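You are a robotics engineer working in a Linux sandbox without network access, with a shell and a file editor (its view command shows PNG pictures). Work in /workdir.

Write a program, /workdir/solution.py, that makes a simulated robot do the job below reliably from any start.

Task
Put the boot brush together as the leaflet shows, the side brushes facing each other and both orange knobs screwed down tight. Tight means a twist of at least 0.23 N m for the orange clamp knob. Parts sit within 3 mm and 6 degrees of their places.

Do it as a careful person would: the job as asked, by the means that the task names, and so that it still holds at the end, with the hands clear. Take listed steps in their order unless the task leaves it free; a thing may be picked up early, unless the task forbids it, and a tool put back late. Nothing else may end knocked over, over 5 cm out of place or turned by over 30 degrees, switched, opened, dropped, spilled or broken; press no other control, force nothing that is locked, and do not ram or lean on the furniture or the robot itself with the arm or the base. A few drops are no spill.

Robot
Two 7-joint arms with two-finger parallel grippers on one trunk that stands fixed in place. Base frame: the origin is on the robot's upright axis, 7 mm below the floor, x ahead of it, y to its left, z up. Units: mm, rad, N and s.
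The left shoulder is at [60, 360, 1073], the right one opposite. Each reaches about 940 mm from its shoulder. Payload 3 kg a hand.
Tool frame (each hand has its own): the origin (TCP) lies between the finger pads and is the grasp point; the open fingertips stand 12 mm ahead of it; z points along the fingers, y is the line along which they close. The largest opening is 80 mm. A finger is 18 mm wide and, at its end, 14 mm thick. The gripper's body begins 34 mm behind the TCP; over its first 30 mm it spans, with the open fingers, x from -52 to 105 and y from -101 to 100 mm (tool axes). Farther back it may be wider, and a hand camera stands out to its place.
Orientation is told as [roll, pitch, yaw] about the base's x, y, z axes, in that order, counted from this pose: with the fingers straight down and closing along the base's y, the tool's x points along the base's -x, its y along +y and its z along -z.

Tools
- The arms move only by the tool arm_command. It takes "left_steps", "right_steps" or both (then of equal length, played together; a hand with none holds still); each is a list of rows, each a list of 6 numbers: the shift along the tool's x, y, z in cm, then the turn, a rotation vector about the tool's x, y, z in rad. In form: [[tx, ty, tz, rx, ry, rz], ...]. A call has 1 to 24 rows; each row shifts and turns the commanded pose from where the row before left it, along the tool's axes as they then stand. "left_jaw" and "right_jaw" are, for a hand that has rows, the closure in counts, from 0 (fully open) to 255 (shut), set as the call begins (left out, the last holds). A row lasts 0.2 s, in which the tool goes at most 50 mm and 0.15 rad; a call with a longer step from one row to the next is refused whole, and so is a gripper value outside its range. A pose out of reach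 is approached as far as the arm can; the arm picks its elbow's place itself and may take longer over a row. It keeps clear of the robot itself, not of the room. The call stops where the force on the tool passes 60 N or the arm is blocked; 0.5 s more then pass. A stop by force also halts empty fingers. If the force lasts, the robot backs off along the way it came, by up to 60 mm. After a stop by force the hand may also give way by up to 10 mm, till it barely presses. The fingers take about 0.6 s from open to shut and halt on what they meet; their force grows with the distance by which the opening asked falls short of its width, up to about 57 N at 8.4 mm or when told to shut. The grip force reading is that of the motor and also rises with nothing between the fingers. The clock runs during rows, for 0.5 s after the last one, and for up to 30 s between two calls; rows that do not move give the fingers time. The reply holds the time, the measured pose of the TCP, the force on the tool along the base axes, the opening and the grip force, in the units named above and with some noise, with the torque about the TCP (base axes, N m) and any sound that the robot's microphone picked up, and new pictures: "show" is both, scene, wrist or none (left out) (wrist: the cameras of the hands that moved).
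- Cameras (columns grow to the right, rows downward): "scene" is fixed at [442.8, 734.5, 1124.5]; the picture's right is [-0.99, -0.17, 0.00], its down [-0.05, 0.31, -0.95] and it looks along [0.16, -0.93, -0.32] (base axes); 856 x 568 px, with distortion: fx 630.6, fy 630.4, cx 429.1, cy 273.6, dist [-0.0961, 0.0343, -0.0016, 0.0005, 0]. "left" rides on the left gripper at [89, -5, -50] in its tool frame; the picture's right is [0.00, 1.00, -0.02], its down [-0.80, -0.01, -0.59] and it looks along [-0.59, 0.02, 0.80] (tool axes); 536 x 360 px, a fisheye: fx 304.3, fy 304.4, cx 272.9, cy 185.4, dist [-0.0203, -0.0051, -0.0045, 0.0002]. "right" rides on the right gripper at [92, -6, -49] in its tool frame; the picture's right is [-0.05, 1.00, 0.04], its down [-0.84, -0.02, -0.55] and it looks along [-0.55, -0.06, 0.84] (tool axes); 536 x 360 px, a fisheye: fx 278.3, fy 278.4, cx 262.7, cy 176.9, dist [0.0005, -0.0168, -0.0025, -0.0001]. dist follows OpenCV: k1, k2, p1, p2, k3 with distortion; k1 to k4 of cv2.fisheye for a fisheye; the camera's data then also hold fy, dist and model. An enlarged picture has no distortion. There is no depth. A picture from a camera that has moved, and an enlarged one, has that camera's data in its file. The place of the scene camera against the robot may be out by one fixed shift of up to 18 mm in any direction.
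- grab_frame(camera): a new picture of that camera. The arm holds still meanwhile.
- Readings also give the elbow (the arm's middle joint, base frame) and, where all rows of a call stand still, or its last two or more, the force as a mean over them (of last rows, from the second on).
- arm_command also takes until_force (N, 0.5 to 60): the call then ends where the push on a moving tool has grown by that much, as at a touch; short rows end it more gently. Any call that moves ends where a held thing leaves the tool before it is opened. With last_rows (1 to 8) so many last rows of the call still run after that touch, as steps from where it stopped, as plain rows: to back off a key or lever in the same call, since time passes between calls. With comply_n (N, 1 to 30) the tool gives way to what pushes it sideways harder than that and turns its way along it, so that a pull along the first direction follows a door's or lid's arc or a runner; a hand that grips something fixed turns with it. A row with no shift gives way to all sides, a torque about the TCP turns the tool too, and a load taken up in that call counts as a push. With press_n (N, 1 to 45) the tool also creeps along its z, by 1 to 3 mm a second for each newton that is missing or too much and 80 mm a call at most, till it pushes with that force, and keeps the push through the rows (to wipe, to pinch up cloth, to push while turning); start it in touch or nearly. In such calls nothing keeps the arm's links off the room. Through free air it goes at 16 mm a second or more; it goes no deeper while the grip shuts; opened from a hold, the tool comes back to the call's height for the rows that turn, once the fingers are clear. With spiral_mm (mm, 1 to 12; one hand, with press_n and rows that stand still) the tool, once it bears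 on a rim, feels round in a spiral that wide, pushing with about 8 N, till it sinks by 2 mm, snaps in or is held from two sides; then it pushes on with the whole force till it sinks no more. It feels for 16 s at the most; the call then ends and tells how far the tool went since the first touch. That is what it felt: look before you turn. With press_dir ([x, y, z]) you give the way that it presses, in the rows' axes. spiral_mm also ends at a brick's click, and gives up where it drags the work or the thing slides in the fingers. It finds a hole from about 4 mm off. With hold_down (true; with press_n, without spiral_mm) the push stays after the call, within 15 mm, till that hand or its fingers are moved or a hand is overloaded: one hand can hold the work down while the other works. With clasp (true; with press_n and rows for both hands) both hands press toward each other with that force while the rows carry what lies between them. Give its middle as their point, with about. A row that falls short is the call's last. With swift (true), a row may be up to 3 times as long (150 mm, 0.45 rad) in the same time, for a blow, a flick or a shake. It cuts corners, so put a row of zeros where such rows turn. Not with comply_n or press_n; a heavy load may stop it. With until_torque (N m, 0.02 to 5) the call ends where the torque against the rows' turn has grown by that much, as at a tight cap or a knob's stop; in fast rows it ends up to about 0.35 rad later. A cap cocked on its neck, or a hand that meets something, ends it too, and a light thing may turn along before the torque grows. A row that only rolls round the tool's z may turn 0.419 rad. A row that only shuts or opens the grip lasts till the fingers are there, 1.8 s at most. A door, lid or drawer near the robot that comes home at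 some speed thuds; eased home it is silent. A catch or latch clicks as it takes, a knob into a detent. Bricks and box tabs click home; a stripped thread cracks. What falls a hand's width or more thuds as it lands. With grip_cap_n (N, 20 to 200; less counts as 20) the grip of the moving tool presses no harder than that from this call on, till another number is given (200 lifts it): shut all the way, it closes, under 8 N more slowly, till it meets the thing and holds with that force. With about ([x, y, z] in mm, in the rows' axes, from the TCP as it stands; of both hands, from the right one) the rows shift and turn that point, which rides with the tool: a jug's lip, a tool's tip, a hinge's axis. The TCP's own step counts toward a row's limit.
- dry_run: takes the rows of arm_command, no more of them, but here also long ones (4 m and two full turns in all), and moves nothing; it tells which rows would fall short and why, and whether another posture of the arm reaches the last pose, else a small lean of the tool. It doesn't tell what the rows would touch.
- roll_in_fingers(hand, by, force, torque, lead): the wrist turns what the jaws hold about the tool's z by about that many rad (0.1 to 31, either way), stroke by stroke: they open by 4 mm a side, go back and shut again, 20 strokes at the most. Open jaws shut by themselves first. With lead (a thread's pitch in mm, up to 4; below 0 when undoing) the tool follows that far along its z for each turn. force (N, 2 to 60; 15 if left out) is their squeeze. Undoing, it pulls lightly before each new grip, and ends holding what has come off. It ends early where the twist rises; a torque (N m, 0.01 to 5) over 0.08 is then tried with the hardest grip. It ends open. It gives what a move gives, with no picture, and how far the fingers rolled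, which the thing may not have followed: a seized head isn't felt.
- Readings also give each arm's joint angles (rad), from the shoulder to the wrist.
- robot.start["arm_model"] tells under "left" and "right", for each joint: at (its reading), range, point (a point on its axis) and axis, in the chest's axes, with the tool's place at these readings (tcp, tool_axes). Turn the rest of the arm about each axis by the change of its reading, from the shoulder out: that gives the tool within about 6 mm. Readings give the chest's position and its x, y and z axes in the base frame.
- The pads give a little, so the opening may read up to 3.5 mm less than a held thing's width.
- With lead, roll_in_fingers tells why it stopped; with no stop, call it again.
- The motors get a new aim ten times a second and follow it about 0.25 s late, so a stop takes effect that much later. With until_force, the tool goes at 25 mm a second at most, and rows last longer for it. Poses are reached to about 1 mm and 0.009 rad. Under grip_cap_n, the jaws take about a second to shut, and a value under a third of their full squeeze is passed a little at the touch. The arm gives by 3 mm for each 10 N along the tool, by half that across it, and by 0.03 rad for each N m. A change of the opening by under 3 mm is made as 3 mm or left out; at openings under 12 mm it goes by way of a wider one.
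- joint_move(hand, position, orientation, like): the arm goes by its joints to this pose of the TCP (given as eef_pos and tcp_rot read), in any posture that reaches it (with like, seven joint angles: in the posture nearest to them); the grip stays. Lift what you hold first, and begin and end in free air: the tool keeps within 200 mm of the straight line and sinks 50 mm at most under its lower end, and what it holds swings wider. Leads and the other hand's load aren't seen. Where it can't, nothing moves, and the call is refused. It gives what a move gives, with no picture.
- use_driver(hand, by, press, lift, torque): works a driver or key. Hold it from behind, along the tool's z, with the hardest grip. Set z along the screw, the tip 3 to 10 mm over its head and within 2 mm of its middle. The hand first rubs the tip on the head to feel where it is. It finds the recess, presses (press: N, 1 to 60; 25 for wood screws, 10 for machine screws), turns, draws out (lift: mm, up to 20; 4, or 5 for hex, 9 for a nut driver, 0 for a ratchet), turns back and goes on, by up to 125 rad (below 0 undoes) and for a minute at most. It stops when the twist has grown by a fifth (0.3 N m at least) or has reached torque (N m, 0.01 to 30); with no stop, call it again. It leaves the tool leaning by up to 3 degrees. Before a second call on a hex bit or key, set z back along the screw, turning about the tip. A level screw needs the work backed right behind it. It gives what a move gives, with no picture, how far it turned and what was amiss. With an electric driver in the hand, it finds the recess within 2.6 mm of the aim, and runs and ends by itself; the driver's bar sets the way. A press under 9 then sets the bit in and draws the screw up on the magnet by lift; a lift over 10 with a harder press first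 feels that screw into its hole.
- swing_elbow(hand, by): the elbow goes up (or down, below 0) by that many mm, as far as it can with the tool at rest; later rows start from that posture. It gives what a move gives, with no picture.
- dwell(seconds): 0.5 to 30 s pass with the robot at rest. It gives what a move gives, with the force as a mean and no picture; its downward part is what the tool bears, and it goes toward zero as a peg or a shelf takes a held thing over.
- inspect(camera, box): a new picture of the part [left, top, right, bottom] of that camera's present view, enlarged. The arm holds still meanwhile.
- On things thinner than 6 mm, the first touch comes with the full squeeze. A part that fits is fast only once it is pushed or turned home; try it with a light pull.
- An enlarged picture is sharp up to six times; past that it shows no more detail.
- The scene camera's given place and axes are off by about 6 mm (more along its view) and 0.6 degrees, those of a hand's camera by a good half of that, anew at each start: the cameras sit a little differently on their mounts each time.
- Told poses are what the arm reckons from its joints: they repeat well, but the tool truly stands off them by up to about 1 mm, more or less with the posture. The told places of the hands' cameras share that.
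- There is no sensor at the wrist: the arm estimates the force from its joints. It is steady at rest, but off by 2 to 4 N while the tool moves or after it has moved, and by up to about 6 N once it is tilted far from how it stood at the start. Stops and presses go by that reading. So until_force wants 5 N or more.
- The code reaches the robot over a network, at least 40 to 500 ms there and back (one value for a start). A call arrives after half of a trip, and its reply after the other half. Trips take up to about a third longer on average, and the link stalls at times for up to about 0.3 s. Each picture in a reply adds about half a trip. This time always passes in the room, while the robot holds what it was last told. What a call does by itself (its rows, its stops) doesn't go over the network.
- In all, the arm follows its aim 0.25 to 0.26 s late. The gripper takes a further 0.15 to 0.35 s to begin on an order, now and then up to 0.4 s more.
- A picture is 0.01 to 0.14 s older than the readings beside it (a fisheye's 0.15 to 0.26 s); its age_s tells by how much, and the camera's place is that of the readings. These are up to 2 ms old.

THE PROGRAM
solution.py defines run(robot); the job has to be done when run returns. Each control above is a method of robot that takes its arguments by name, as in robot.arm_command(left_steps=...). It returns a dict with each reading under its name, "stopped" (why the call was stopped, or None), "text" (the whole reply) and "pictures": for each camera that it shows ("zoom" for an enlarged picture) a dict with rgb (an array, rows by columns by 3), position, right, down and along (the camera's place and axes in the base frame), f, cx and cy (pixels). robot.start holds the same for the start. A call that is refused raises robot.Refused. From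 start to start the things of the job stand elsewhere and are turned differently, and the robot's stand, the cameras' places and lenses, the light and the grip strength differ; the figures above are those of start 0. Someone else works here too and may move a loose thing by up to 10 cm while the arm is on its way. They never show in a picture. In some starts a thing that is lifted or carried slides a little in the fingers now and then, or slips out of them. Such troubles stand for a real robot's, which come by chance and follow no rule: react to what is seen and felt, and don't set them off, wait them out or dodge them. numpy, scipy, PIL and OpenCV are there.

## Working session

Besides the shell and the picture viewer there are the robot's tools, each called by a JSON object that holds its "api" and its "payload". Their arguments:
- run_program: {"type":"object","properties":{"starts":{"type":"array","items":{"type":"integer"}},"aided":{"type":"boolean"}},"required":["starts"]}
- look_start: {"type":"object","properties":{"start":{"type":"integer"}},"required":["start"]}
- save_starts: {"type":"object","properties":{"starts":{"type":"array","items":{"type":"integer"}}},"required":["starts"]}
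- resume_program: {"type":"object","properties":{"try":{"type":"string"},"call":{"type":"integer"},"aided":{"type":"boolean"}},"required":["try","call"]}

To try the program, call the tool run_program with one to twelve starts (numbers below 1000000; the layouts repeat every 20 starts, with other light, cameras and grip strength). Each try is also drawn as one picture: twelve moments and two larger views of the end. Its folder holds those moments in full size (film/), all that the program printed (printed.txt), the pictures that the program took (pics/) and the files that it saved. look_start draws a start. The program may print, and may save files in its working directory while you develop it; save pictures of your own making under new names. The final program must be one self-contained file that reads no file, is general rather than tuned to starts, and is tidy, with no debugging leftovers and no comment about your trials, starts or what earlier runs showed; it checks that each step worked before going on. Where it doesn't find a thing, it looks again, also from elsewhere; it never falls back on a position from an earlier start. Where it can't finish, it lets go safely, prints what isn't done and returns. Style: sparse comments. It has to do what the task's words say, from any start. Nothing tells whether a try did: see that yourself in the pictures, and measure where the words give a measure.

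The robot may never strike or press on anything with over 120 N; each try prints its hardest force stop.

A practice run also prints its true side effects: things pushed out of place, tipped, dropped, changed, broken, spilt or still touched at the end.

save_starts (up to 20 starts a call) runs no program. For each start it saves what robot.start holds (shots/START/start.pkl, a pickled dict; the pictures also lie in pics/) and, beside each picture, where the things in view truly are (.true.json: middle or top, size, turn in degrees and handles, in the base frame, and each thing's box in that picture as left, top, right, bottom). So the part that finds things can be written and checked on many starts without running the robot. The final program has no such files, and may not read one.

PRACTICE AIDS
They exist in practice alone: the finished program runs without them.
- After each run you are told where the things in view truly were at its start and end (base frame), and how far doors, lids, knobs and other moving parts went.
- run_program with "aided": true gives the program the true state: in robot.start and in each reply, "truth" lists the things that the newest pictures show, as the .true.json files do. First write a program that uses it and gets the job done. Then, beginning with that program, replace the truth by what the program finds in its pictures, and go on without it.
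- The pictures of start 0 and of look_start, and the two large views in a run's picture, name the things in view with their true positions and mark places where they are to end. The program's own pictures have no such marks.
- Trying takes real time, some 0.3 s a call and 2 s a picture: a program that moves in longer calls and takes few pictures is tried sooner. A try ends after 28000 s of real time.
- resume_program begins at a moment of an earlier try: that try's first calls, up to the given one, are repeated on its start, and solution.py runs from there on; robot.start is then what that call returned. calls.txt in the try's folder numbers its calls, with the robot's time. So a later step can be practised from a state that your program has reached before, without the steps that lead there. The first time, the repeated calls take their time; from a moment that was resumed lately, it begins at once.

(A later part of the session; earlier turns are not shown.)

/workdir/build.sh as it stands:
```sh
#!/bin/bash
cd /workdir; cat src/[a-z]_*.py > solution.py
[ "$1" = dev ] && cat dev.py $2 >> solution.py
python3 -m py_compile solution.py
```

{"api": "run_program", "payload": {"starts": [303,304,305,306,307,308,309,310,311,312,313,314]}}

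```text
start 303: the program ran to its end; ended at 925 s after 471 calls; force stops 0; side effects: none; picture: runs/040_start303/film.png
truly, at the start (base frame, mm): boot brush base middle [612.0, -75.0, 793.0], turned -92.0 degrees; flat tread brush middle [410.0, -55.0, 764.0], turned 35.0 degrees; black riser middle [563.0, 85.0, 766.0], turned 112.0 degrees; dark side brush middle [695.0, 152.0, 761.0], turned 172.0 degrees; flat tread brush middle [469.0, -305.0, 764.0], turned -8.0 degrees; black riser middle [564.0, -262.0, 766.0], turned 6.0 degrees; dark side brush middle [632.0, -353.0, 761.0], turned 75.0 degrees; orange clamp knob middle [419.0, 147.0, 753.0], turned -14.0 degrees; orange clamp knob middle [410.0, -223.0, 753.0], turned -7.0 degrees; boot brush leaflet middle [857.0, -67.0, 876.0], turned -89.0 degrees; light switch rocker middle [1026.0, 76.0, 1248.0], turned to 7.0 degrees (shut -7.0, open 7.0)
truly, at the end (base frame, mm): boot brush base middle [612.0, -75.0, 793.0], turned -91.0 degrees; flat tread brush middle [644.0, -76.0, 776.0], turned 89.0 degrees; black riser middle [610.0, -166.0, 777.0], turned 88.0 degrees; dark side brush middle [610.0, -154.0, 813.0], turned 89.0 degrees; flat tread brush middle [580.0, -74.0, 776.0], turned 89.0 degrees; black riser middle [614.0, 15.0, 777.0], turned 89.0 degrees; dark side brush middle [614.0, 4.0, 813.0], turned -92.0 degrees; orange clamp knob middle [614.0, 16.0, 836.0], turned -91.0 degrees; orange clamp knob middle [610.0, -166.0, 837.0], turned 55.0 degrees; red heel stud middle [465.0, 377.0, 770.0], turned -67.0 degrees; silver stud middle [447.0, 418.0, 767.0], turned -67.0 degrees; silver stud middle [430.0, 460.0, 767.0], turned -67.0 degrees; silver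 stud middle [482.0, 335.0, 767.0], turned -67.0 degrees; long stud block middle [456.0, 398.0, 754.0], turned -67.0 degrees; short stud block middle [524.0, 623.0, 767.0], turned -96.0 degrees
truly, parts that move: light switch rocker turns from -7 (shut) to 7 (open) degrees: 7 at the start, 7 to 7 on the way, 7 at the end

start 304: the program ran to its end; ended at 790 s after 387 calls; force stops 0; side effects: none; picture: runs/040_start304/film.png
truly, at the start (base frame, mm): boot brush base middle [711.0, -88.0, 781.0], turned 87.0 degrees; flat tread brush middle [701.0, 166.0, 753.0], turned -33.0 degrees; black riser middle [528.0, 183.0, 754.0], turned -125.0 degrees; dark side brush middle [507.0, 87.0, 749.0], turned -174.0 degrees; flat tread brush middle [746.0, -281.0, 753.0], turned -138.0 degrees; black riser middle [611.0, -311.0, 754.0], turned 122.0 degrees; dark side brush middle [552.0, -201.0, 749.0], turned 118.0 degrees; orange clamp knob middle [561.0, 253.0, 742.0], turned 48.0 degrees; orange clamp knob middle [470.0, -236.0, 742.0], turned -144.0 degrees
truly, at the end (base frame, mm): boot brush base middle [713.0, -88.0, 781.0], turned 86.0 degrees; flat tread brush middle [682.0, -86.0, 764.0], turned -94.0 degrees; black riser middle [706.0, -177.0, 766.0], turned 86.0 degrees; dark side brush middle [708.0, -165.0, 801.0], turned 86.0 degrees; flat tread brush middle [744.0, -90.0, 764.0], turned -94.0 degrees; black riser middle [720.0, 1.0, 766.0], turned 86.0 degrees; dark side brush middle [719.0, -11.0, 801.0], turned -94.0 degrees; orange clamp knob middle [719.0, 1.0, 824.0], turned -105.0 degrees; orange clamp knob middle [707.0, -177.0, 824.0], turned 164.0 degrees; silver stud middle [586.0, 445.0, 756.0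], turned -59.0 degrees; red heel stud middle [609.0, 406.0, 759.0], turned -59.0 degrees; long stud block middle [598.0, 425.0, 743.0], turned -59.0 degrees; silver stud middle [632.0, 367.0, 756.0], turned -59.0 degrees

start 305: the program ran to its end; ended at 892 s after 447 calls; force stops 0; side effects: none; picture: runs/040_start305/film.png
truly, at the start (base frame, mm): boot brush base middle [576.0, -19.0, 794.0], turned -86.0 degrees; flat tread brush middle [472.0, 220.0, 767.0], turned 71.0 degrees; black riser middle [453.0, 86.0, 768.0], turned -123.0 degrees; dark side brush middle [656.0, 214.0, 763.0], turned 20.0 degrees; flat tread brush middle [402.0, -39.0, 767.0], turned 37.0 degrees; black riser middle [689.0, 8.0, 768.0], turned 37.0 degrees; dark side brush middle [693.0, -190.0, 763.0], turned -177.0 degrees; orange clamp knob middle [681.0, 319.0, 756.0], turned -14.0 degrees; orange clamp knob middle [562.0, -208.0, 756.0], turned -171.0 degrees; boot brush leaflet middle [856.0, 13.0, 891.0], turned -86.0 degrees; light switch rocker middle [994.0, 253.0, 1251.0], turned to 7.0 degrees (shut -7.0, open 7.0); silver stud middle [358.0, 376.0, 770.0], turned -120.0 degrees
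truly, at the end (base frame, mm): boot brush base middle [576.0, -18.0, 794.0], turned -86.0 degrees; flat tread brush middle [545.0, -20.0, 778.0], turned -86.0 degrees; black riser middle [569.0, 70.0, 779.0], turned -86.0 degrees; dark side brush middle [570.0, 58.0, 814.0], turned -86.0 degrees; flat tread brush middle [606.0, -16.0, 778.0], turned 94.0 degrees; black riser middle [582.0, -107.0, 779.0], turned 96.0 degrees; dark side brush middle [581.0, -95.0, 814.0], turned 94.0 degrees; orange clamp knob middle [582.0, -106.0, 837.0], turned -108.0 degrees; orange clamp knob middle [569.0, 70.0, 837.0], turned -152.0 degrees; silver stud middle [403.0, 453.0, 770.0], turned -120.0 degrees; silver stud middle [426.0, 492.0, 770.0], turned -120.0 degrees; red heel stud middle [381.0, 414.0, 773.0], turned -120.0 degrees; long stud block middle [392.0, 434.0, 757.0], turned -120.0 degrees; silver stud middle [358.0, 376.0, 770.0], turned -120.0 degrees
truly, parts that move: light switch rocker turns from -7 (shut) to 7 (open) degrees: 7 at the start, 7 to 7 on the way, 7 at the end
Looking again: the side brush slipped out of the fingers

start 306: the program ran to its end; ended at 1022 s after 476 calls; force stops 0; side effects: none; picture: runs/040_start306/film.png
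truly, at the start (base frame, mm): boot brush base middle [743.0, -73.0, 786.0], turned -107.0 degrees; flat tread brush middle [582.0, -14.0, 758.0], turned 82.0 degrees; black riser middle [524.0, 156.0, 759.0], turned 149.0 degrees; dark side brush middle [558.0, -175.0, 754.0], turned -177.0 degrees; flat tread brush middle [734.0, 240.0, 758.0], turned -82.0 degrees; black riser middle [728.0, -262.0, 759.0], turned 9.0 degrees; dark side brush middle [839.0, -286.0, 754.0], turned 38.0 degrees; orange clamp knob middle [627.0, -206.0, 747.0], turned -94.0 degrees; orange clamp knob middle [639.0, -268.0, 747.0], turned -178.0 degrees; silver stud middle [569.0, 338.0, 761.0], turned -117.0 degrees; red heel stud middle [590.0, 378.0, 763.0], turned -117.0 degrees; long stud block middle [600.0, 398.0, 748.0], turned -117.0 degrees; silver stud middle [610.0, 418.0, 761.0], turned -117.0 degrees; silver stud middle [631.0, 458.0, 761.0], turned -117.0 degrees
truly, at the end (base frame, mm): boot brush base middle [743.0, -73.0, 786.0], turned -107.0 degrees; flat tread brush middle [713.0, -63.0, 769.0], turned 73.0 degrees; black riser middle [770.0, 14.0, 771.0], turned 73.0 degrees; dark side brush middle [766.0, 3.0, 807.0], turned -108.0 degrees; flat tread brush middle [774.0, -82.0, 769.0], turned 73.0 degrees; black riser middle [717.0, -160.0, 771.0], turned 73.0 degrees; dark side brush middle [721.0, -148.0, 807.0], turned 73.0 degrees; orange clamp knob middle [770.0, 14.0, 830.0], turned -144.0 degrees; orange clamp knob middle [717.0, -160.0, 830.0], turned -142.0 degrees; red heel stud middle [590.0, 378.0, 763.0], turned -117.0 degrees; silver stud middle [569.0, 338.0, 761.0], turned -117.0 degrees; silver stud middle [610.0, 418.0, 761.0], turned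 -117.0 degrees; long stud block middle [600.0, 398.0, 748.0], turned -117.0 degrees
Looking again: the side brush is not where it was

start 307: the program ran to its end; ended at 993 s after 508 calls; force stops 0; side effects: none; picture: runs/040_start307/film.png
truly, at the start (base frame, mm): boot brush base middle [676.0, -72.0, 789.0], turned 81.0 degrees; flat tread brush middle [496.0, 64.0, 762.0], turned -94.0 degrees; black riser middle [419.0, 0.0, 763.0], turned 25.0 degrees; dark side brush middle [520.0, -230.0, 758.0], turned -176.0 degrees; flat tread brush middle [657.0, 178.0, 762.0], turned 88.0 degrees; black riser middle [462.0, -104.0, 763.0], turned -64.0 degrees; dark side brush middle [428.0, -271.0, 758.0], turned 153.0 degrees; orange clamp knob middle [544.0, 193.0, 751.0], turned -165.0 degrees; orange clamp knob middle [646.0, -224.0, 751.0], turned 167.0 degrees; silver stud middle [509.0, 243.0, 765.0], turned -51.0 degrees; red heel stud middle [480.0, 278.0, 768.0], turned -51.0 degrees; silver stud middle [452.0, 313.0, 765.0], turned -51.0 degrees; long stud block middle [466.0, 295.0, 752.0], turned -51.0 degrees; silver stud middle [424.0, 348.0, 765.0], turned -51.0 degrees; stud leaflet middle [929.0, 443.0, 871.0], turned -80.0 degrees
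truly, at the end (base frame, mm): boot brush base middle [676.0, -72.0, 789.0], turned 81.0 degrees; flat tread brush middle [706.0, -76.0, 773.0], turned -99.0 degrees; black riser middle [663.0, -159.0, 774.0], turned 81.0 degrees; dark side brush middle [665.0, -147.0, 809.0], turned 81.0 degrees; flat tread brush middle [645.0, -67.0, 773.0], turned 81.0 degrees; black riser middle [690.0, 16.0, 774.0], turned -98.0 degrees; dark side brush middle [687.0, 3.0, 809.0], turned -99.0 degrees; orange clamp knob middle [689.0, 16.0, 832.0], turned -41.0 degrees; orange clamp knob middle [662.0, -159.0, 832.0], turned -92.0 degrees; silver stud middle [424.0, 348.0, 765.0], turned -51.0 degrees; silver stud middle [452.0, 313.0, 765.0], turned -51.0 degrees; red heel stud middle [480.0, 278.0, 768.0], turned -51.0 degrees; long stud block middle [466.0, 295.0, 752.0], turned -51.0 degrees; silver stud middle [509.0, 243.0, 765.0], turned -51.0 degrees
Looking again: the tread brush is not where it was
Looking again: the side brush slipped out of the fingers

start 308: the program ran to its end; ended at 940 s after 422 calls; force stops 0; side effects: none; picture: runs/040_start308/film.png
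truly, at the start (base frame, mm): boot brush base middle [655.0, -3.0, 793.0], turned -88.0 degrees; flat tread brush middle [575.0, 203.0, 764.0], turned 63.0 degrees; black riser middle [450.0, 132.0, 765.0], turned -165.0 degrees; dark side brush middle [729.0, 304.0, 760.0], turned 55.0 degrees; flat tread brush middle [509.0, -247.0, 764.0], turned -118.0 degrees; black riser middle [651.0, -221.0, 765.0], turned 2.0 degrees; dark side brush middle [479.0, 2.0, 760.0], turned -89.0 degrees; orange clamp knob middle [621.0, 300.0, 752.0], turned 79.0 degrees; orange clamp knob middle [439.0, -160.0, 752.0], turned -80.0 degrees; silver stud middle [522.0, 348.0, 766.0], turned -75.0 degrees; red heel stud middle [510.0, 391.0, 769.0], turned -75.0 degrees; silver stud middle [498.0, 435.0, 766.0], turned -75.0 degrees; long stud block middle [504.0, 413.0, 753.0], turned -75.0 degrees; silver stud middle [486.0, 478.0, 766.0], turned -75.0 degrees
truly, at the end (base frame, mm): boot brush base middle [656.0, -3.0, 793.0], turned -88.0 degrees; flat tread brush middle [689.0, -2.0, 776.0], turned -88.0 degrees; black riser middle [660.0, -98.0, 777.0], turned 91.0 degrees; dark side brush middle [659.0, -85.0, 814.0], turned 92.0 degrees; flat tread brush middle [623.0, -4.0, 776.0], turned -88.0 degrees; black riser middle [652.0, 92.0, 777.0], turned 92.0 degrees; dark side brush middle [653.0, 79.0, 814.0], turned -88.0 degrees; orange clamp knob middle [652.0, 92.0, 839.0], turned -117.0 degrees; orange clamp knob middle [659.0, -97.0, 839.0], turned 165.0 degrees; red heel stud middle [510.0, 391.0, 769.0], turned -75.0 degrees; silver stud middle [498.0, 435.0, 766.0], turned -75.0 degrees; silver stud middle [522.0, 348.0, 766.0], turned -75.0 degrees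; long stud block middle [504.0, 413.0, 753.0], turned -75.0 degrees
truly, parts that move: light switch rocker turns from -7 (shut) to 7 (open) degrees: 7 at the start, 7 to 7 on the way, 7 at the end

start 309: the program ran to its end; ended at 1177 s after 501 calls; force stops 0; side effects: none; picture: runs/040_start309/film.png
truly, at the start (base frame, mm): boot brush base middle [680.0, 35.0, 788.0], turned -133.0 degrees; flat tread brush middle [740.0, -209.0, 760.0], turned 18.0 degrees; black riser middle [479.0, 163.0, 762.0], turned 17.0 degrees; dark side brush middle [494.0, -72.0, 756.0], turned -24.0 degrees; flat tread brush middle [717.0, 228.0, 760.0], turned -31.0 degrees; black riser middle [536.0, -240.0, 762.0], turned 58.0 degrees; dark side brush middle [588.0, 349.0, 756.0], turned 116.0 degrees; orange clamp knob middle [403.0, -40.0, 749.0], turned -21.0 degrees; orange clamp knob middle [410.0, -142.0, 749.0], turned 68.0 degrees; silver stud middle [413.0, 456.0, 763.0], turned -139.0 degrees; red heel stud middle [447.0, 486.0, 766.0], turned -139.0 degrees; silver stud middle [481.0, 515.0, 763.0], turned -139.0 degrees; long stud block middle [464.0, 501.0, 750.0], turned -139.0 degrees; silver stud middle [515.0, 545.0, 763.0], turned -139.0 degrees; boot brush leaflet middle [923.0, 106.0, 876.0], turned -92.0 degrees
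truly, at the end (base frame, mm): boot brush base middle [681.0, 33.0, 788.0], turned -133.0 degrees; flat tread brush middle [658.0, 55.0, 772.0], turned -133.0 degrees; black riser middle [744.0, 100.0, 773.0], turned 47.0 degrees; dark side brush middle [628.0, -25.0, 809.0], turned 43.0 degrees; flat tread brush middle [705.0, 11.0, 772.0], turned -133.0 degrees; black riser middle [619.0, -33.0, 773.0], turned 43.0 degrees; dark side brush middle [735.0, 91.0, 809.0], turned -133.0 degrees; orange clamp knob middle [743.0, 100.0, 832.0], turned -140.0 degrees; orange clamp knob middle [619.0, -33.0, 832.0], turned 72.0 degrees; red heel stud middle [447.0, 486.0, 766.0], turned -139.0 degrees; silver stud middle [413.0, 456.0, 763.0], turned -139.0 degrees; silver stud middle [481.0, 515.0, 763.0], turned -139.0 degrees; silver stud middle [515.0, 545.0, 763.0], turned -139.0 degrees; long stud block middle [464.0, 501.0, 750.0], turned -139.0 degrees; short stud block middle [477.0, 702.0, 750.0], turned -101.0 degrees
Looking again: the side brush slipped out of the fingers
Looking again: the side brush slipped out of the fingers

start 310: the program ran to its end; ended at 889 s after 406 calls; force stops 0; side effects: none; picture: runs/040_start310/film.png
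truly, at the start (base frame, mm): boot brush base middle [607.0, 10.0, 785.0], turned 10.0 degrees; flat tread brush middle [547.0, -169.0, 755.0], turned 164.0 degrees; black riser middle [580.0, 324.0, 757.0], turned -147.0 degrees; dark side brush middle [664.0, 162.0, 751.0], turned 106.0 degrees; flat tread brush middle [510.0, 238.0, 755.0], turned 87.0 degrees; black riser middle [434.0, -162.0, 757.0], turned 84.0 degrees; dark side brush middle [410.0, -60.0, 751.0], turned -59.0 degrees; orange clamp knob middle [396.0, 251.0, 744.0], turned -118.0 degrees; orange clamp knob middle [365.0, -153.0, 744.0], turned -113.0 degrees; silver stud middle [415.0, 437.0, 758.0], turned -134.0 degrees; red heel stud middle [446.0, 470.0, 760.0], turned -134.0 degrees; silver stud middle [477.0, 502.0, 758.0], turned -134.0 degrees; boot brush leaflet middle [851.0, -4.0, 869.0], turned -94.0 degrees; long stud block middle [462.0, 486.0, 745.0], turned -134.0 degrees; silver stud middle [508.0, 535.0, 758.0], turned -134.0 degrees
truly, at the end (base frame, mm): boot brush base middle [609.0, 10.0, 785.0], turned 10.0 degrees; flat tread brush middle [604.0, 43.0, 767.0], turned 10.0 degrees; black riser middle [517.0, -7.0, 769.0], turned -172.0 degrees; dark side brush middle [690.0, 25.0, 806.0], turned -169.0 degrees; flat tread brush middle [615.0, -22.0, 767.0], turned 11.0 degrees; black riser middle [702.0, 27.0, 769.0], turned -168.0 degrees; dark side brush middle [530.0, -4.0, 806.0], turned 11.0 degrees; orange clamp knob middle [517.0, -7.0, 830.0], turned 68.0 degrees; orange clamp knob middle [702.0, 27.0, 830.0], turned -113.0 degrees; red heel stud middle [446.0, 470.0, 760.0], turned -134.0 degrees; silver stud middle [415.0, 437.0, 758.0], turned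 -134.0 degrees; silver stud middle [477.0, 502.0, 758.0], turned -134.0 degrees; silver stud middle [508.0, 535.0, 758.0], turned -134.0 degrees; long stud block middle [462.0, 486.0, 745.0], turned -134.0 degrees
truly, parts that move: light switch rocker turns from -7 (shut) to 7 (open) degrees: 7 at the start, 7 to 7 on the way, 7 at the end
Looking again: the riser is not where it was

start 311: the program ran to its end; ended at 867 s after 400 calls; force stops 0; side effects: none; picture: runs/040_start311/film.png
truly, at the start (base frame, mm): boot brush base middle [619.0, 22.0, 791.0], turned 160.0 degrees; flat tread brush middle [655.0, -190.0, 762.0], turned 9.0 degrees; black riser middle [505.0, 170.0, 763.0], turned 94.0 degrees; dark side brush middle [369.0, 140.0, 758.0], turned -179.0 degrees; flat tread brush middle [690.0, 238.0, 762.0], turned 78.0 degrees; black riser middle [433.0, -29.0, 763.0], turned -47.0 degrees; dark side brush middle [375.0, 313.0, 758.0], turned 9.0 degrees; orange clamp knob middle [576.0, 188.0, 751.0], turned -26.0 degrees; orange clamp knob middle [462.0, -190.0, 751.0], turned 53.0 degrees; silver stud middle [454.0, 387.0, 764.0], turned -67.0 degrees; red heel stud middle [436.0, 429.0, 767.0], turned -67.0 degrees; silver stud middle [419.0, 470.0, 764.0], turned -67.0 degrees; long stud block middle [427.0, 450.0, 751.0], turned -67.0 degrees; silver stud middle [401.0, 512.0, 764.0], turned -67.0 degrees
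truly, at the end (base frame, mm): boot brush base middle [618.0, 22.0, 791.0], turned 161.0 degrees; flat tread brush middle [607.0, -9.0, 774.0], turned 161.0 degrees; black riser middle [528.0, 53.0, 775.0], turned 161.0 degrees; dark side brush middle [695.0, -4.0, 813.0], turned 162.0 degrees; flat tread brush middle [628.0, 53.0, 774.0], turned -19.0 degrees; black riser middle [707.0, -8.0, 775.0], turned -19.0 degrees; dark side brush middle [540.0, 49.0, 813.0], turned -19.0 degrees; orange clamp knob middle [707.0, -8.0, 837.0], turned -90.0 degrees; orange clamp knob middle [528.0, 53.0, 837.0], turned 86.0 degrees; red heel stud middle [436.0, 429.0, 767.0], turned -67.0 degrees; silver stud middle [454.0, 387.0, 764.0], turned -67.0 degrees; silver stud middle [419.0, 470.0, 764.0], turned -67.0 degrees; long stud block middle [427.0, 450.0, 751.0], turned -67.0 degrees; silver stud middle [401.0, 512.0, 764.0], turned -67.0 degrees
truly, parts that move: light switch rocker turns from -7 (shut) to 7 (open) degrees: 7 at the start, 7 to 7 on the way, 7 at the end
Looking again: stopped in row 2 (left hand): the force on the tool changed by as much as was asked; the commanded pose now lies on the row's line, as far along as the tool got

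start 312: the program ran to its end; ended at 1132 s after 630 calls; force stops 0; side effects: none; picture: runs/040_start312/film.png
truly, at the start (base frame, mm): boot brush base middle [672.0, 97.0, 788.0], turned -68.0 degrees; flat tread brush middle [635.0, 387.0, 761.0], turned -46.0 degrees; black riser middle [812.0, 139.0, 762.0], turned -2.0 degrees; dark side brush middle [492.0, 337.0, 757.0], turned 178.0 degrees; flat tread brush middle [640.0, -98.0, 761.0], turned -57.0 degrees; black riser middle [789.0, -186.0, 762.0], turned -135.0 degrees; dark side brush middle [484.0, -127.0, 757.0], turned -140.0 degrees; orange clamp knob middle [666.0, 259.0, 750.0], turned -45.0 degrees; orange clamp knob middle [748.0, -90.0, 750.0], turned 95.0 degrees; silver stud middle [555.0, 494.0, 764.0], turned -70.0 degrees
truly, at the end (base frame, mm): boot brush base middle [672.0, 97.0, 788.0], turned -68.0 degrees; flat tread brush middle [701.0, 109.0, 772.0], turned 112.0 degrees; black riser middle [705.0, 15.0, 773.0], turned -68.0 degrees; dark side brush middle [642.0, 168.0, 808.0], turned -68.0 degrees; flat tread brush middle [643.0, 85.0, 772.0], turned -68.0 degrees; black riser middle [638.0, 179.0, 773.0], turned 112.0 degrees; dark side brush middle [701.0, 27.0, 808.0], turned 112.0 degrees; orange clamp knob middle [638.0, 179.0, 831.0], turned 150.0 degrees; orange clamp knob middle [705.0, 16.0, 831.0], turned -160.0 degrees; silver stud middle [555.0, 494.0, 764.0], turned -70.0 degrees; red heel stud middle [539.0, 537.0, 767.0], turned -70.0 degrees; silver stud middle [524.0, 579.0, 764.0], turned -70.0 degrees; long stud block middle [532.0, 558.0, 751.0], turned -70.0 degrees; silver stud middle [509.0, 621.0, 764.0],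 turned -70.0 degrees
truly, parts that move: light switch rocker turns from -7 (shut) to 7 (open) degrees: 7 at the start, 7 to 7 on the way, 7 at the end
Looking again: the riser did not go into its seat
Looking again: the side brush slipped out of the fingers

start 313: the program ran to its end; ended at 2686 s after 1238 calls; force stops 0; side effects: none; picture: runs/040_start313/film.png
truly, at the start (base frame, mm): boot brush base middle [691.0, 9.0, 796.0], turned -124.0 degrees; flat tread brush middle [762.0, 230.0, 767.0], turned 179.0 degrees; black riser middle [561.0, 299.0, 768.0], turned -65.0 degrees; dark side brush middle [513.0, 127.0, 763.0], turned 76.0 degrees; flat tread brush middle [512.0, -70.0, 767.0], turned -44.0 degrees; black riser middle [539.0, -218.0, 768.0], turned -62.0 degrees; dark side brush middle [725.0, -226.0, 763.0], turned 7.0 degrees; orange clamp knob middle [632.0, 242.0, 756.0], turned -98.0 degrees; orange clamp knob middle [448.0, -180.0, 756.0], turned 150.0 degrees; silver stud middle [523.0, 422.0, 770.0], turned -148.0 degrees; red heel stud middle [561.0, 446.0, 772.0], turned -148.0 degrees; silver stud middle [599.0, 470.0, 770.0], turned -148.0 degrees; long stud block middle [580.0, 458.0, 756.0], turned -148.0 degrees; silver stud middle [637.0, 494.0, 770.0], turned -148.0 degrees
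truly, at the end (base frame, mm): boot brush base middle [678.0, 58.0, 796.0], turned -157.0 degrees; flat tread brush middle [665.0, 88.0, 779.0], turned -157.0 degrees; black riser middle [763.0, 95.0, 780.0], turned -157.0 degrees; dark side brush middle [752.0, 90.0, 817.0], turned -157.0 degrees; flat tread brush middle [689.0, 29.0, 779.0], turned 23.0 degrees; black riser middle [592.0, 22.0, 780.0], turned -157.0 degrees; dark side brush middle [603.0, 27.0, 817.0], turned 23.0 degrees; orange clamp knob middle [763.0, 94.0, 841.0], turned 84.0 degrees; orange clamp knob middle [592.0, 22.0, 841.0], turned -31.0 degrees; silver stud middle [523.0, 422.0, 770.0], turned -148.0 degrees; red heel stud middle [561.0, 446.0, 772.0], turned -148.0 degrees; silver stud middle [599.0, 470.0, 770.0], turned -148.0 degrees; long stud block middle [580.0, 458.0, 756.0], turned -148.0 degrees; silver stud middle [637.0, 494.0, 770.0], turned -148.0 degrees
truly, parts that move: light switch rocker turns from -7 (shut) to 7 (open) degrees: 7 at the start, 7 to 7 on the way, 7 at the end
Looking again: stopped in row 2 (left hand): the force on the tool changed by as much as was asked; the commanded pose now lies on the row's line, as far along as the tool got
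Looking again: the knob does not sit right
Looking again: the knob does not sit right
Looking again: no knob in sight
Looking again: the knob does not sit right
Looking again: no knob in sight
Looking again: the knob does not sit right
Looking again: the knob does not sit right
Looking again: the knob does not sit right
Looking again: no knob in sight
Looking again: the knob does not sit right
Looking again: no knob in sight
Looking again: no knob in sight
Looking again: the knob does not sit right
Looking again: the knob does not sit right
Looking again: no knob in sight
Looking again: no knob in sight
Looking again: no knob in sight
Looking again: the knob does not sit right
Looking again: no knob in sight
Looking again: no knob in sight
Looking again: no knob in sight
Looking again: no knob in sight
Looking again: no knob in sight
Looking again: no knob in sight
Looking again: no knob in sight
Not fitted: knob

start 314: the program ran to its end; ended at 1026 s after 524 calls; force stops 0; side effects: none; picture: runs/040_start314/film.png
truly, at the start (base frame, mm): boot brush base middle [571.0, 4.0, 792.0], turned -100.0 degrees; flat tread brush middle [635.0, -228.0, 763.0], turned 9.0 degrees; black riser middle [689.0, 65.0, 765.0], turned 75.0 degrees; dark side brush middle [442.0, -194.0, 759.0], turned 7.0 degrees; flat tread brush middle [561.0, 250.0, 763.0], turned -5.0 degrees; black riser middle [514.0, -214.0, 765.0], turned -105.0 degrees; dark side brush middle [394.0, 74.0, 759.0], turned -133.0 degrees; orange clamp knob middle [453.0, -63.0, 752.0], turned 76.0 degrees; orange clamp knob middle [709.0, -42.0, 752.0], turned 122.0 degrees; silver stud middle [468.0, 379.0, 766.0], turned -88.0 degrees; red heel stud middle [466.0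, 424.0, 769.0], turned -88.0 degrees; silver stud middle [465.0, 469.0, 766.0], turned -88.0 degrees; long stud block middle [465.0, 447.0, 753.0], turned -88.0 degrees; silver stud middle [463.0, 514.0, 766.0], turned -88.0 degrees; boot brush leaflet middle [868.0, -75.0, 877.0], turned -90.0 degrees
truly, at the end (base frame, mm): boot brush base middle [571.0, 4.0, 792.0], turned -100.0 degrees; flat tread brush middle [539.0, 10.0, 775.0], turned -100.0 degrees; black riser middle [555.0, -87.0, 776.0], turned 80.0 degrees; dark side brush middle [585.0, 82.0, 813.0], turned -100.0 degrees; flat tread brush middle [602.0, -1.0, 775.0], turned -100.0 degrees; black riser middle [586.0, 95.0, 776.0], turned -100.0 degrees; dark side brush middle [557.0, -74.0, 813.0], turned 80.0 degrees; orange clamp knob middle [587.0, 95.0, 836.0], turned 6.0 degrees; orange clamp knob middle [555.0, -86.0, 836.0], turned 152.0 degrees; red heel stud middle [466.0, 424.0, 769.0], turned -88.0 degrees; silver stud middle [468.0, 379.0, 766.0], turned -88.0 degrees; silver stud middle [465.0, 469.0, 766.0], turned -88.0 degrees; silver stud middle [463.0, 514.0, 766.0], turned -88.0 degrees; long stud block middle [465.0, 447.0, 753.0], turned -88.0 degrees; short stud block middle [420.0, 634.0, 753.0], turned -89.0 degrees
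Looking again: the tread brush is not where it was
Looking again: the side brush slipped out of the fingers
```

```bash
cd /workdir; echo "MOST_SETBACKS = 5" > e15.py; ./build.sh dev e15.py; cat src/d_colour.py
```

```text
# ---------------------------------------------------------------- finding by colour

# Mean and spread of log(red / green), log(green) and log(blue / green), counted from the table's.
MATERIALS = {"table": ((0, 0, 0), (0.025, 0.3, 0.035)), "green": ((-0.16, -0.58, -0.05), (0.07, 0.22, 0.07)),
             "black": ((0.08, -0.9, 0.13), (0.045, 0.4, 0.07)), "straw": ((0.35, -1.1, -0.36), (0.1, 0.35, 0.17)),
             "wood": ((0.33, -0.1, -0.22), (0.07, 0.3, 0.1)), "bristle": ((0.24, -1.1, 0), (0.1, 0.35, 0.11)),
             "orange": ((0.68, -0.6, -0.25), (0.12, 0.55, 0.18)), "paper": ((0.12, 0.27, 0.13), (0.04, 0.2, 0.07)),
             "other": ((0, 0, 0), (1, 1, 1))}
CHANNEL = {name: i for i, name in enumerate(MATERIALS)}
CHANNEL |= {"collar": CHANNEL["black"], "post": CHANNEL["green"]}
CELL = 4.0
AREA = np.stack(np.mgrid[220:1040:CELL, -620:620:CELL], -1)


def cell_of(points):
    index = np.rint((points[..., :2] - AREA[0, 0]) / CELL)
    return tuple(np.clip(index, 0, np.array(AREA.shape[:2]) - 1).astype(int).T)


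def lifted(places, z):
    return np.c_[places.reshape(-1, 2), np.full(places.size // 2, z)]


def backdrop(view, points, z):
    """Where the lines of sight through the points come down to that height."""
    eye = view.camera[:3, 3]
    return eye + (points - eye) * (eye[2] - z) / (eye[2] - points[:, 2:])


def classify(view, bare, boxes):
    """Gives each pixel its likely materials; the commonest colour at the bare points is the table's."""
    logs = np.log(cv2.GaussianBlur(view.rgb, (0, 0), 1.3) + 6)
    tints = logs - logs[..., 1:2] * np.float32([1, 0, 1])
    bare = bare[view.shows(bare, boxes)]
    if len(bare) < 20:
        view.materials = np.zeros((*tints.shape[:2], len(MATERIALS)), np.float32)
        return
    seen = sample(tints, view.project(bare[::len(bare) // 500 + 1])[None])[0]
    alike = np.exp(-(((seen[:, None] - seen) / MATERIALS["table"][1]) ** 2).sum(2) / 2)
    tints -= np.average(seen, axis=0, weights=alike[alike.sum(1).argmax()])
    odds = np.dstack([np.exp(-(((tints - mean) / spread) ** 2).sum(2) / 2) / spread.prod()
                      for mean, spread in np.float32(list(MATERIALS.values()))])
    view.materials = odds / (odds.sum(2, keepdims=True) + 1e-12)


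def likelihood(view, material):
    names = ("black", "bristle") if material == "collar" else (material,)
    return sum(view.materials[..., CHANNEL[name]] for name in names)


def materials_at(view, points, boxes=()):
    found = np.zeros((len(points), len(MATERIALS)), np.float32)
    shown = view.shows(points, boxes)
    columns, rows = np.rint(view.project(points[shown])).astype(int).T
    found[shown] = view.materials[rows, columns]
    return found


class Plan:
    """Top-down maps of the materials that the views show at each height."""

    def __init__(self, views, boxes=()):
        self.views, self.boxes, self.levels = views, boxes, {}

    def level(self, z):
        z = round(z / 3) * 3
        if z not in self.levels:
            total = sum(materials_at(view, lifted(AREA, z), self.boxes) for view in self.views)
            self.levels[z] = (total / np.maximum(total.sum(1, keepdims=True), 1)).reshape(*AREA.shape[:2], -1)
        return self.levels[z]

    def likeness(self, part):
        """For each cell, how well the colours match the part if its middle stood there."""
        half = int(norm(part.high - part.low) / 2 / CELL) + 4
        layers = sorted(((c[:, 2].max(), CHANNEL[s.material], c) for s, c in zip(part.solids, part.corners())
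                         if s.material != "post"), key=lambda layer: layer[0])
        labels = np.zeros((2 * half + 1,) * 2, np.uint8)
        for label, (_, _, corners) in enumerate(layers, 1):
            outline = np.int32(((corners - part.centre)[:, 1::-1] / CELL + half) * 16)
            cv2.fillConvexPoly(labels, cv2.convexHull(outline), label, shift=4)
        gap = ndimage.distance_transform_edt(labels == 0)
        around = (gap > 1) & (gap < 3.5)
        score = 0
        for label, (top, channel, _) in enumerate(layers, 1):
            inside = labels == label
            kernel = (inside - 0.7 * around * inside.sum() / around.sum()) / (labels > 0).sum()
            score = score + cv2.filter2D(self.level(top)[..., channel], -1, kernel)
        return score

    def candidates(self, part, support, allowed, least=0.3):
        """Likely places of the part, resting as it does now at the given height, with their scores."""
        turned = [part.at(flat(0, 0, 0, yaw) @ part.pose).resting(0, 0, support)
                  for yaw in np.linspace(0, 2 * np.pi, 48, endpoint=False)]
        scores = np.array([self.likeness(p) for p in turned]) * allowed
        best = scores.max(0)
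        peaks = np.argwhere((best > least) & (best == ndimage.maximum_filter(best, 11)))
        found = [(best[i, j], turned[scores[:, i, j].argmax()].resting(*AREA[i, j], support)) for i, j in peaks]
        return sorted(found, key=lambda item: -item[0])[:6]


class Search:
    """Looks for a part in any pose, by the colours that the known things leave unexplained."""

    def __init__(self, part, views, known, table):
        self.part, self.views, self.table, self.random = part, views, table, np.random.default_rng(0)
        self.maps = [self.unexplained(view, known) for view in views]
        self.taken = np.zeros((*AREA.shape[:2], 40), bool)
        for pose, low, high in (box for thing in known for box in thing.boxes(-3) if (box[1] < box[2]).all()):
            self.taken[self.voxel(apply(pose, grid(low, high, 2.5)))] = True
        self.points, self.normals, self.solids = map(np.array, zip(*self.patches(part.posed((0, 0, 0), np.eye(3)))))
        self.normals *= 4 / np.abs(self.normals).sum()

    def voxel(self, points):
        return *cell_of(points), np.clip(np.rint((points[:, 2] - self.table) / CELL), 0, 39).astype(int)

    @staticmethod
    def patches(part):
        """Points on the surface, each with its normal scaled by its area, and the number of its solid."""
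        spacing = np.prod(part.high - part.low) ** (1 / 3) / 4
        for index, solid in enumerate(part.solids):
            others = part.boxes()
            pose, low, high = others.pop(index)
            size = (high - low) * ([1, 1, 1] if len(solid.faces) == 6 else [0.86, 0.86, 1])
            for normal in np.r_[np.eye(3), -np.eye(3)]:
                counts = np.where(normal, 1, np.ceil(size / spacing)).astype(int)
                cells = (np.argwhere(np.ones(counts)) + 0.5) / counts + (normal - 1) / 2
                points = apply(pose, (low + high) / 2 + cells * size)
                for point in points[box_distance(points + normal, others) > 0]:
                    yield point, normal * size[normal == 0].prod() / len(points), index

    def unexplained(self, view, known):
        """For each pixel, how much better each solid would explain it, and how far off the known things are."""
        eye = view.camera[:3, 3]
        ends = eye + view.rays()
        depth = np.where(view.covers(view.project(ends)), np.inf, 0)
        expected = likelihood(view, "table")
        things = [(box, solid.material) for part in known for solid, box in zip(part.solids, part.boxes())]
        for box, material in things + [(box, "other") for box in view.fingers]:
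            distance = first_hit(eye, ends, box)
            expected = np.where(distance < depth, likelihood(view, material), expected)
            depth = np.minimum(depth, distance)
        return np.dstack([likelihood(view, s.material) - np.maximum(expected, 0.25) for s in self.part.solids]), depth

    def merits(self, centres, axes):
        """Scores the poses, after raising those that reach into the table; reaching into other things costs."""
        points = self.points @ axes.transpose(0, 2, 1)
        centres[:, 2] = np.maximum(centres[:, 2], self.table - points[..., 2].min(1))
        points += centres[:, None]
        normals = self.normals @ axes.transpose(0, 2, 1)
        total, seen = 0, 1
        for view, (gain, depth) in zip(self.views, self.maps):
            sight = view.camera[:3, 3] - points
            distance = np.linalg.norm(sight, axis=2)
            pixels = np.clip(np.rint(view.project(points)), 0, np.array(depth.shape[::-1]) - 1).astype(int)
            rows, columns = pixels[..., 1], pixels[..., 0]
            weight = np.maximum((normals * sight).sum(2), 0) / distance * (distance < depth[rows, columns] + 3)
            total, seen = total + (weight * gain[rows, columns, self.solids]).sum(1), seen + weight.sum(1)
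        overlap = self.taken[self.voxel(points.reshape(-1, 3))].reshape(len(points), -1).mean(1)
        return total / np.sqrt(seen * len(self.views)) - 2 * np.maximum(overlap - 0.05, 0)

    def merit(self, part):
        return self.merits(part.centre[None], part.pose[None, :3, :3])[0]

    def spots(self, ground):
        """Where above the open ground something unexplained shows, best in the part's colours."""
        places = AREA[::2, ::2][ground[::2, ::2]]
        points = np.concatenate([lifted(places, self.table + z) for z in range(10, 125, 12)])
        total, seen = 0, 2
        for view, (gain, depth) in zip(self.views, self.maps):
            pixels = np.clip(np.rint(view.project(points)), 0, np.array(depth.shape[::-1]) - 1).astype(int)
            shown = np.linalg.norm(points - view.camera[:3, 3], axis=1) < depth[pixels[:, 1], pixels[:, 0]]
            shown &= ground[cell_of(backdrop(view, points, self.table))]
            gain = cv2.GaussianBlur(gain.max(2), (0, 0), 3) + 0.6
            total, seen = total + shown * gain[pixels[:, 1], pixels[:, 0]], seen + shown
        scores = total / seen
        for _ in range(5):
            spot = points[scores.argmax()]
            scores[np.linalg.norm(points - spot, axis=1) < 60] = -1
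            yield spot

    def refine(self, spot):
        """The best pose near the spot, with its merit."""
        size = norm(self.part.high - self.part.low)
        centres = spot + self.random.normal(size=(3000, 3)) * [size / 7, size / 7, 8]
        faces = self.part.faces[self.random.integers(len(self.part.faces), size=3000)]
        level = Rotation.from_euler("zyz", np.c_[-np.arctan2(faces[:, 1], faces[:, 0]), -np.arccos(faces[:, 2]),
                                                 self.random.uniform(0, 2 * np.pi, 3000)])
        tilts = self.random.normal(size=(3000, 3)) * self.random.choice([0, 0.4], size=(3000, 1))
        axes = (Rotation.from_rotvec(tilts) * level).as_matrix()
        keep = np.argsort(-self.merits(centres, axes))
        for count, width in ((40, 0.25), (40, 0.2), (24, 0.15), (16, 0.1), (8, 0.07), (4, 0.04), (2, 0.025)):
            centres, axes = (np.repeat(a[keep[:count]], 960 // count, axis=0) for a in (centres, axes))
            steps = self.random.normal(size=(960, 6)) * width
            steps[::960 // count] = 0
            centres, axes = centres + steps[:, :3] * size / 4, Rotation.from_rotvec(steps[:, 3:]).as_matrix() @ axes
            merits = self.merits(centres, axes)
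            keep = merits.reshape(count, -1).argmax(1) + np.arange(0, 960, 960 // count)
            keep = keep[np.argsort(-merits[keep])]
        return merits[keep[0]], self.part.posed(centres[keep[0]], axes[keep[0]])


class Room:
    """The table's outline, and the space taken by leaflets and other things that are not parts."""

    def __init__(self, views, table, parts):
        ground = Plan(views).level(table)
        bare = ndimage.binary_opening(ground[..., CHANNEL["table"]] > 0.7, iterations=3)
        labels, _ = ndimage.label(ndimage.binary_dilation(bare, iterations=6))
        bare &= labels == np.bincount(labels[bare]).argmax()
        self.bare = lifted(AREA[bare], table)
        self.top = self.hull(bare)
        beyond = self.hull(np.maximum.accumulate(bare, axis=0))
        paper = (ground[..., CHANNEL["paper"]] > 0.5) & (ground[..., CHANNEL["table"]] < 0.1)
        paper &= ndimage.binary_erosion(beyond, iterations=3) & (AREA[..., 0] > AREA[bare][:, 0].mean())
        behind = np.maximum.accumulate(ndimage.binary_opening(paper, np.ones((3, 5))), axis=0)
        self.top &= ~behind
        behind = ndimage.maximum_filter1d(behind, 7, axis=1)
        slope = np.c_[AREA[behind], table + 1.5 * CELL * np.cumsum(behind, axis=0)[behind]]
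        self.obstacles = np.r_[slope[slope[:, 2] < table + 290][::2],
                               self.carve(views, table, parts, beyond, behind)]

    def open_ground(self, z):
        """The table without the things that reach above that height."""
        taken = np.zeros_like(self.top)
        taken[cell_of(self.obstacles[self.obstacles[:, 2] > z])] = True
        return self.top & ~ndimage.binary_dilation(taken, iterations=4)

    @staticmethod
    def hull(mask):
        corners = cv2.convexHull(np.int32(np.argwhere(mask)[:, ::-1]))
        return cv2.fillConvexPoly(np.zeros(mask.shape, np.uint8), corners, 1) > 0

    @staticmethod
    def carve(views, table, parts, tabletop, leaflets):
        """Points of what stands on the table, through which no view sees the table or a part."""
        heights = table + np.arange(6, 220, 2 * CELL)
        taken = np.repeat((tabletop & ~leaflets)[::2, ::2, None], len(heights), axis=2)
        cells = np.argwhere(taken)
        points = np.c_[AREA[::2, ::2][cells[:, 0], cells[:, 1]], heights[cells[:, 2]]]
        sightings = np.zeros(len(points))
        boxes = [box for part in parts for box in part.boxes(5)]
        for view in views:
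            eye, found, ends = view.camera[:3, 3], materials_at(view, points), backdrop(view, points, table)
            shown, on_table = found.sum(1) > 0.5, ~leaflets[cell_of(ends)]
            clear = found[:, [CHANNEL["table"], CHANNEL["green"]]].sum(1) > 0.5
            clear |= (found[:, CHANNEL["paper"]] > 0.5) & ~on_table | shown & ~tabletop[cell_of(ends)]
            clear[shown & ~clear] = screened(eye, ends[shown & ~clear], boxes, 0)
            cells, points, sightings = cells[~clear], points[~clear], (sightings + shown * np.where(on_table, 1, 0.2))[~clear]
        taken[:] = False
        taken[tuple(cells[sightings > np.where(points[:, 2] > table + 40, 1.1, 0.9)].T)] = True
        labels, _ = ndimage.label(ndimage.binary_opening(taken, np.ones((2, 2, 2))))
        taken = np.isin(labels, labels[..., :3]) & (labels > 0)
        return points[(taken & ~ndimage.binary_erosion(taken))[tuple(cells.T)]]
```

{"api": "run_program", "payload": {"starts": [311,312,313], "aided": true}}

```text
start 311: the program ran to its end; ended at 884 s after 414 calls; force stops 0; side effects: none; picture: runs/041_start311/film.png
truly, at the start (base frame, mm): boot brush base middle [619.0, 22.0, 791.0], turned 160.0 degrees; flat tread brush middle [655.0, -190.0, 762.0], turned 9.0 degrees; black riser middle [505.0, 170.0, 763.0], turned 94.0 degrees; dark side brush middle [369.0, 140.0, 758.0], turned -179.0 degrees; flat tread brush middle [690.0, 238.0, 762.0], turned 78.0 degrees; black riser middle [433.0, -29.0, 763.0], turned -47.0 degrees; dark side brush middle [375.0, 313.0, 758.0], turned 9.0 degrees; orange clamp knob middle [576.0, 188.0, 751.0], turned -26.0 degrees; orange clamp knob middle [462.0, -190.0, 751.0], turned 53.0 degrees;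 silver stud middle [454.0, 387.0, 764.0], turned -67.0 degrees; red heel stud middle [436.0, 429.0, 767.0], turned -67.0 degrees; silver stud middle [419.0, 470.0, 764.0], turned -67.0 degrees; long stud block middle [427.0, 450.0, 751.0], turned -67.0 degrees; silver stud middle [401.0, 512.0, 764.0], turned -67.0 degrees
truly, at the end (base frame, mm): boot brush base middle [618.0, 22.0, 791.0], turned 161.0 degrees; flat tread brush middle [607.0, -9.0, 774.0], turned -19.0 degrees; black riser middle [529.0, 53.0, 775.0], turned 161.0 degrees; dark side brush middle [695.0, -5.0, 813.0], turned 161.0 degrees; flat tread brush middle [628.0, 53.0, 774.0], turned 161.0 degrees; black riser middle [707.0, -9.0, 775.0], turned -19.0 degrees; dark side brush middle [540.0, 49.0, 813.0], turned -19.0 degrees; orange clamp knob middle [707.0, -9.0, 837.0], turned -90.0 degrees; orange clamp knob middle [528.0, 53.0, 837.0], turned 77.0 degrees; red heel stud middle [436.0, 429.0, 767.0], turned -67.0 degrees; silver stud middle [454.0, 387.0, 764.0], turned -67.0 degrees; silver stud middle [419.0, 470.0, 764.0], turned -67.0 degrees; long stud block middle [427.0, 450.0, 751.0], turned -67.0 degrees; silver stud middle [401.0, 512.0, 764.0], turned -67.0 degrees
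truly, parts that move: light switch rocker turns from -7 (shut) to 7 (open) degrees: 7 at the start, 7 to 7 on the way, 7 at the end
1 the tread brush is not where it was

start 312: the program ran to its end; ended at 854 s after 451 calls; force stops 0; side effects: none; picture: runs/041_start312/film.png
truly, at the start (base frame, mm): boot brush base middle [672.0, 97.0, 788.0], turned -68.0 degrees; flat tread brush middle [635.0, 387.0, 761.0], turned -46.0 degrees; black riser middle [812.0, 139.0, 762.0], turned -2.0 degrees; dark side brush middle [492.0, 337.0, 757.0], turned 178.0 degrees; flat tread brush middle [640.0, -98.0, 761.0], turned -57.0 degrees; black riser middle [789.0, -186.0, 762.0], turned -135.0 degrees; dark side brush middle [484.0, -127.0, 757.0], turned -140.0 degrees; orange clamp knob middle [666.0, 259.0, 750.0], turned -45.0 degrees; orange clamp knob middle [748.0, -90.0, 750.0], turned 95.0 degrees; silver stud middle [555.0, 494.0, 764.0], turned -70.0 degrees
truly, at the end (base frame, mm): boot brush base middle [671.0, 98.0, 788.0], turned -67.0 degrees; flat tread brush middle [699.0, 110.0, 772.0], turned -67.0 degrees; black riser middle [636.0, 179.0, 773.0], turned -66.0 degrees; dark side brush middle [640.0, 168.0, 808.0], turned -67.0 degrees; flat tread brush middle [642.0, 86.0, 772.0], turned -67.0 degrees; black riser middle [706.0, 17.0, 773.0], turned -67.0 degrees; dark side brush middle [701.0, 28.0, 808.0], turned 113.0 degrees; orange clamp knob middle [636.0, 179.0, 831.0], turned 137.0 degrees; orange clamp knob middle [705.0, 17.0, 831.0], turned -166.0 degrees; silver stud middle [555.0, 494.0, 764.0], turned -70.0 degrees; red heel stud middle [539.0, 537.0, 767.0], turned -70.0 degrees; silver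 stud middle [524.0, 579.0, 764.0], turned -70.0 degrees; long stud block middle [532.0, 558.0, 751.0], turned -70.0 degrees; silver stud middle [509.0, 621.0, 764.0], turned -70.0 degrees
truly, parts that move: light switch rocker turns from -7 (shut) to 7 (open) degrees: 7 at the start, 7 to 7 on the way, 7 at the end
1 the base is not where it was

start 313: the program ran to its end; ended at 1249 s after 576 calls; force stops 0; side effects: none; picture: runs/041_start313/film.png
truly, at the start (base frame, mm): boot brush base middle [691.0, 9.0, 796.0], turned -124.0 degrees; flat tread brush middle [762.0, 230.0, 767.0], turned 179.0 degrees; black riser middle [561.0, 299.0, 768.0], turned -65.0 degrees; dark side brush middle [513.0, 127.0, 763.0], turned 76.0 degrees; flat tread brush middle [512.0, -70.0, 767.0], turned -44.0 degrees; black riser middle [539.0, -218.0, 768.0], turned -62.0 degrees; dark side brush middle [725.0, -226.0, 763.0], turned 7.0 degrees; orange clamp knob middle [632.0, 242.0, 756.0], turned -98.0 degrees; orange clamp knob middle [448.0, -180.0, 756.0], turned 150.0 degrees; silver stud middle [523.0, 422.0, 770.0], turned -148.0 degrees; red heel stud middle [561.0, 446.0, 772.0], turned -148.0 degrees; silver stud middle [599.0, 470.0, 770.0], turned -148.0 degrees; long stud block middle [580.0, 458.0, 756.0], turned -148.0 degrees; silver stud middle [637.0, 494.0, 770.0], turned -148.0 degrees
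truly, at the end (base frame, mm): boot brush base middle [697.0, 17.0, 796.0], turned -127.0 degrees; flat tread brush middle [671.0, 37.0, 779.0], turned -127.0 degrees; black riser middle [752.0, 91.0, 780.0], turned -128.0 degrees; dark side brush middle [745.0, 81.0, 817.0], turned -126.0 degrees; flat tread brush middle [722.0, -3.0, 779.0], turned 53.0 degrees; black riser middle [640.0, -57.0, 780.0], turned -127.0 degrees; dark side brush middle [648.0, -47.0, 817.0], turned 53.0 degrees; orange clamp knob middle [753.0, 91.0, 841.0], turned 75.0 degrees; orange clamp knob middle [641.0, -57.0, 841.0], turned 3.0 degrees; silver stud middle [523.0, 422.0, 770.0], turned -148.0 degrees; red heel stud middle [561.0, 446.0, 772.0], turned -148.0 degrees; silver stud middle [599.0, 470.0, 770.0], turned -148.0 degrees; long stud block middle [580.0, 458.0, 756.0], turned -148.0 degrees; silver stud middle [637.0, 494.0, 770.0], turned -148.0 degrees
truly, parts that move: light switch rocker turns from -7 (shut) to 7 (open) degrees: 7 at the start, 7 to 7 on the way, 7 at the end
7 the knob does not sit right; no knob in sight; Not fitted: knob
```

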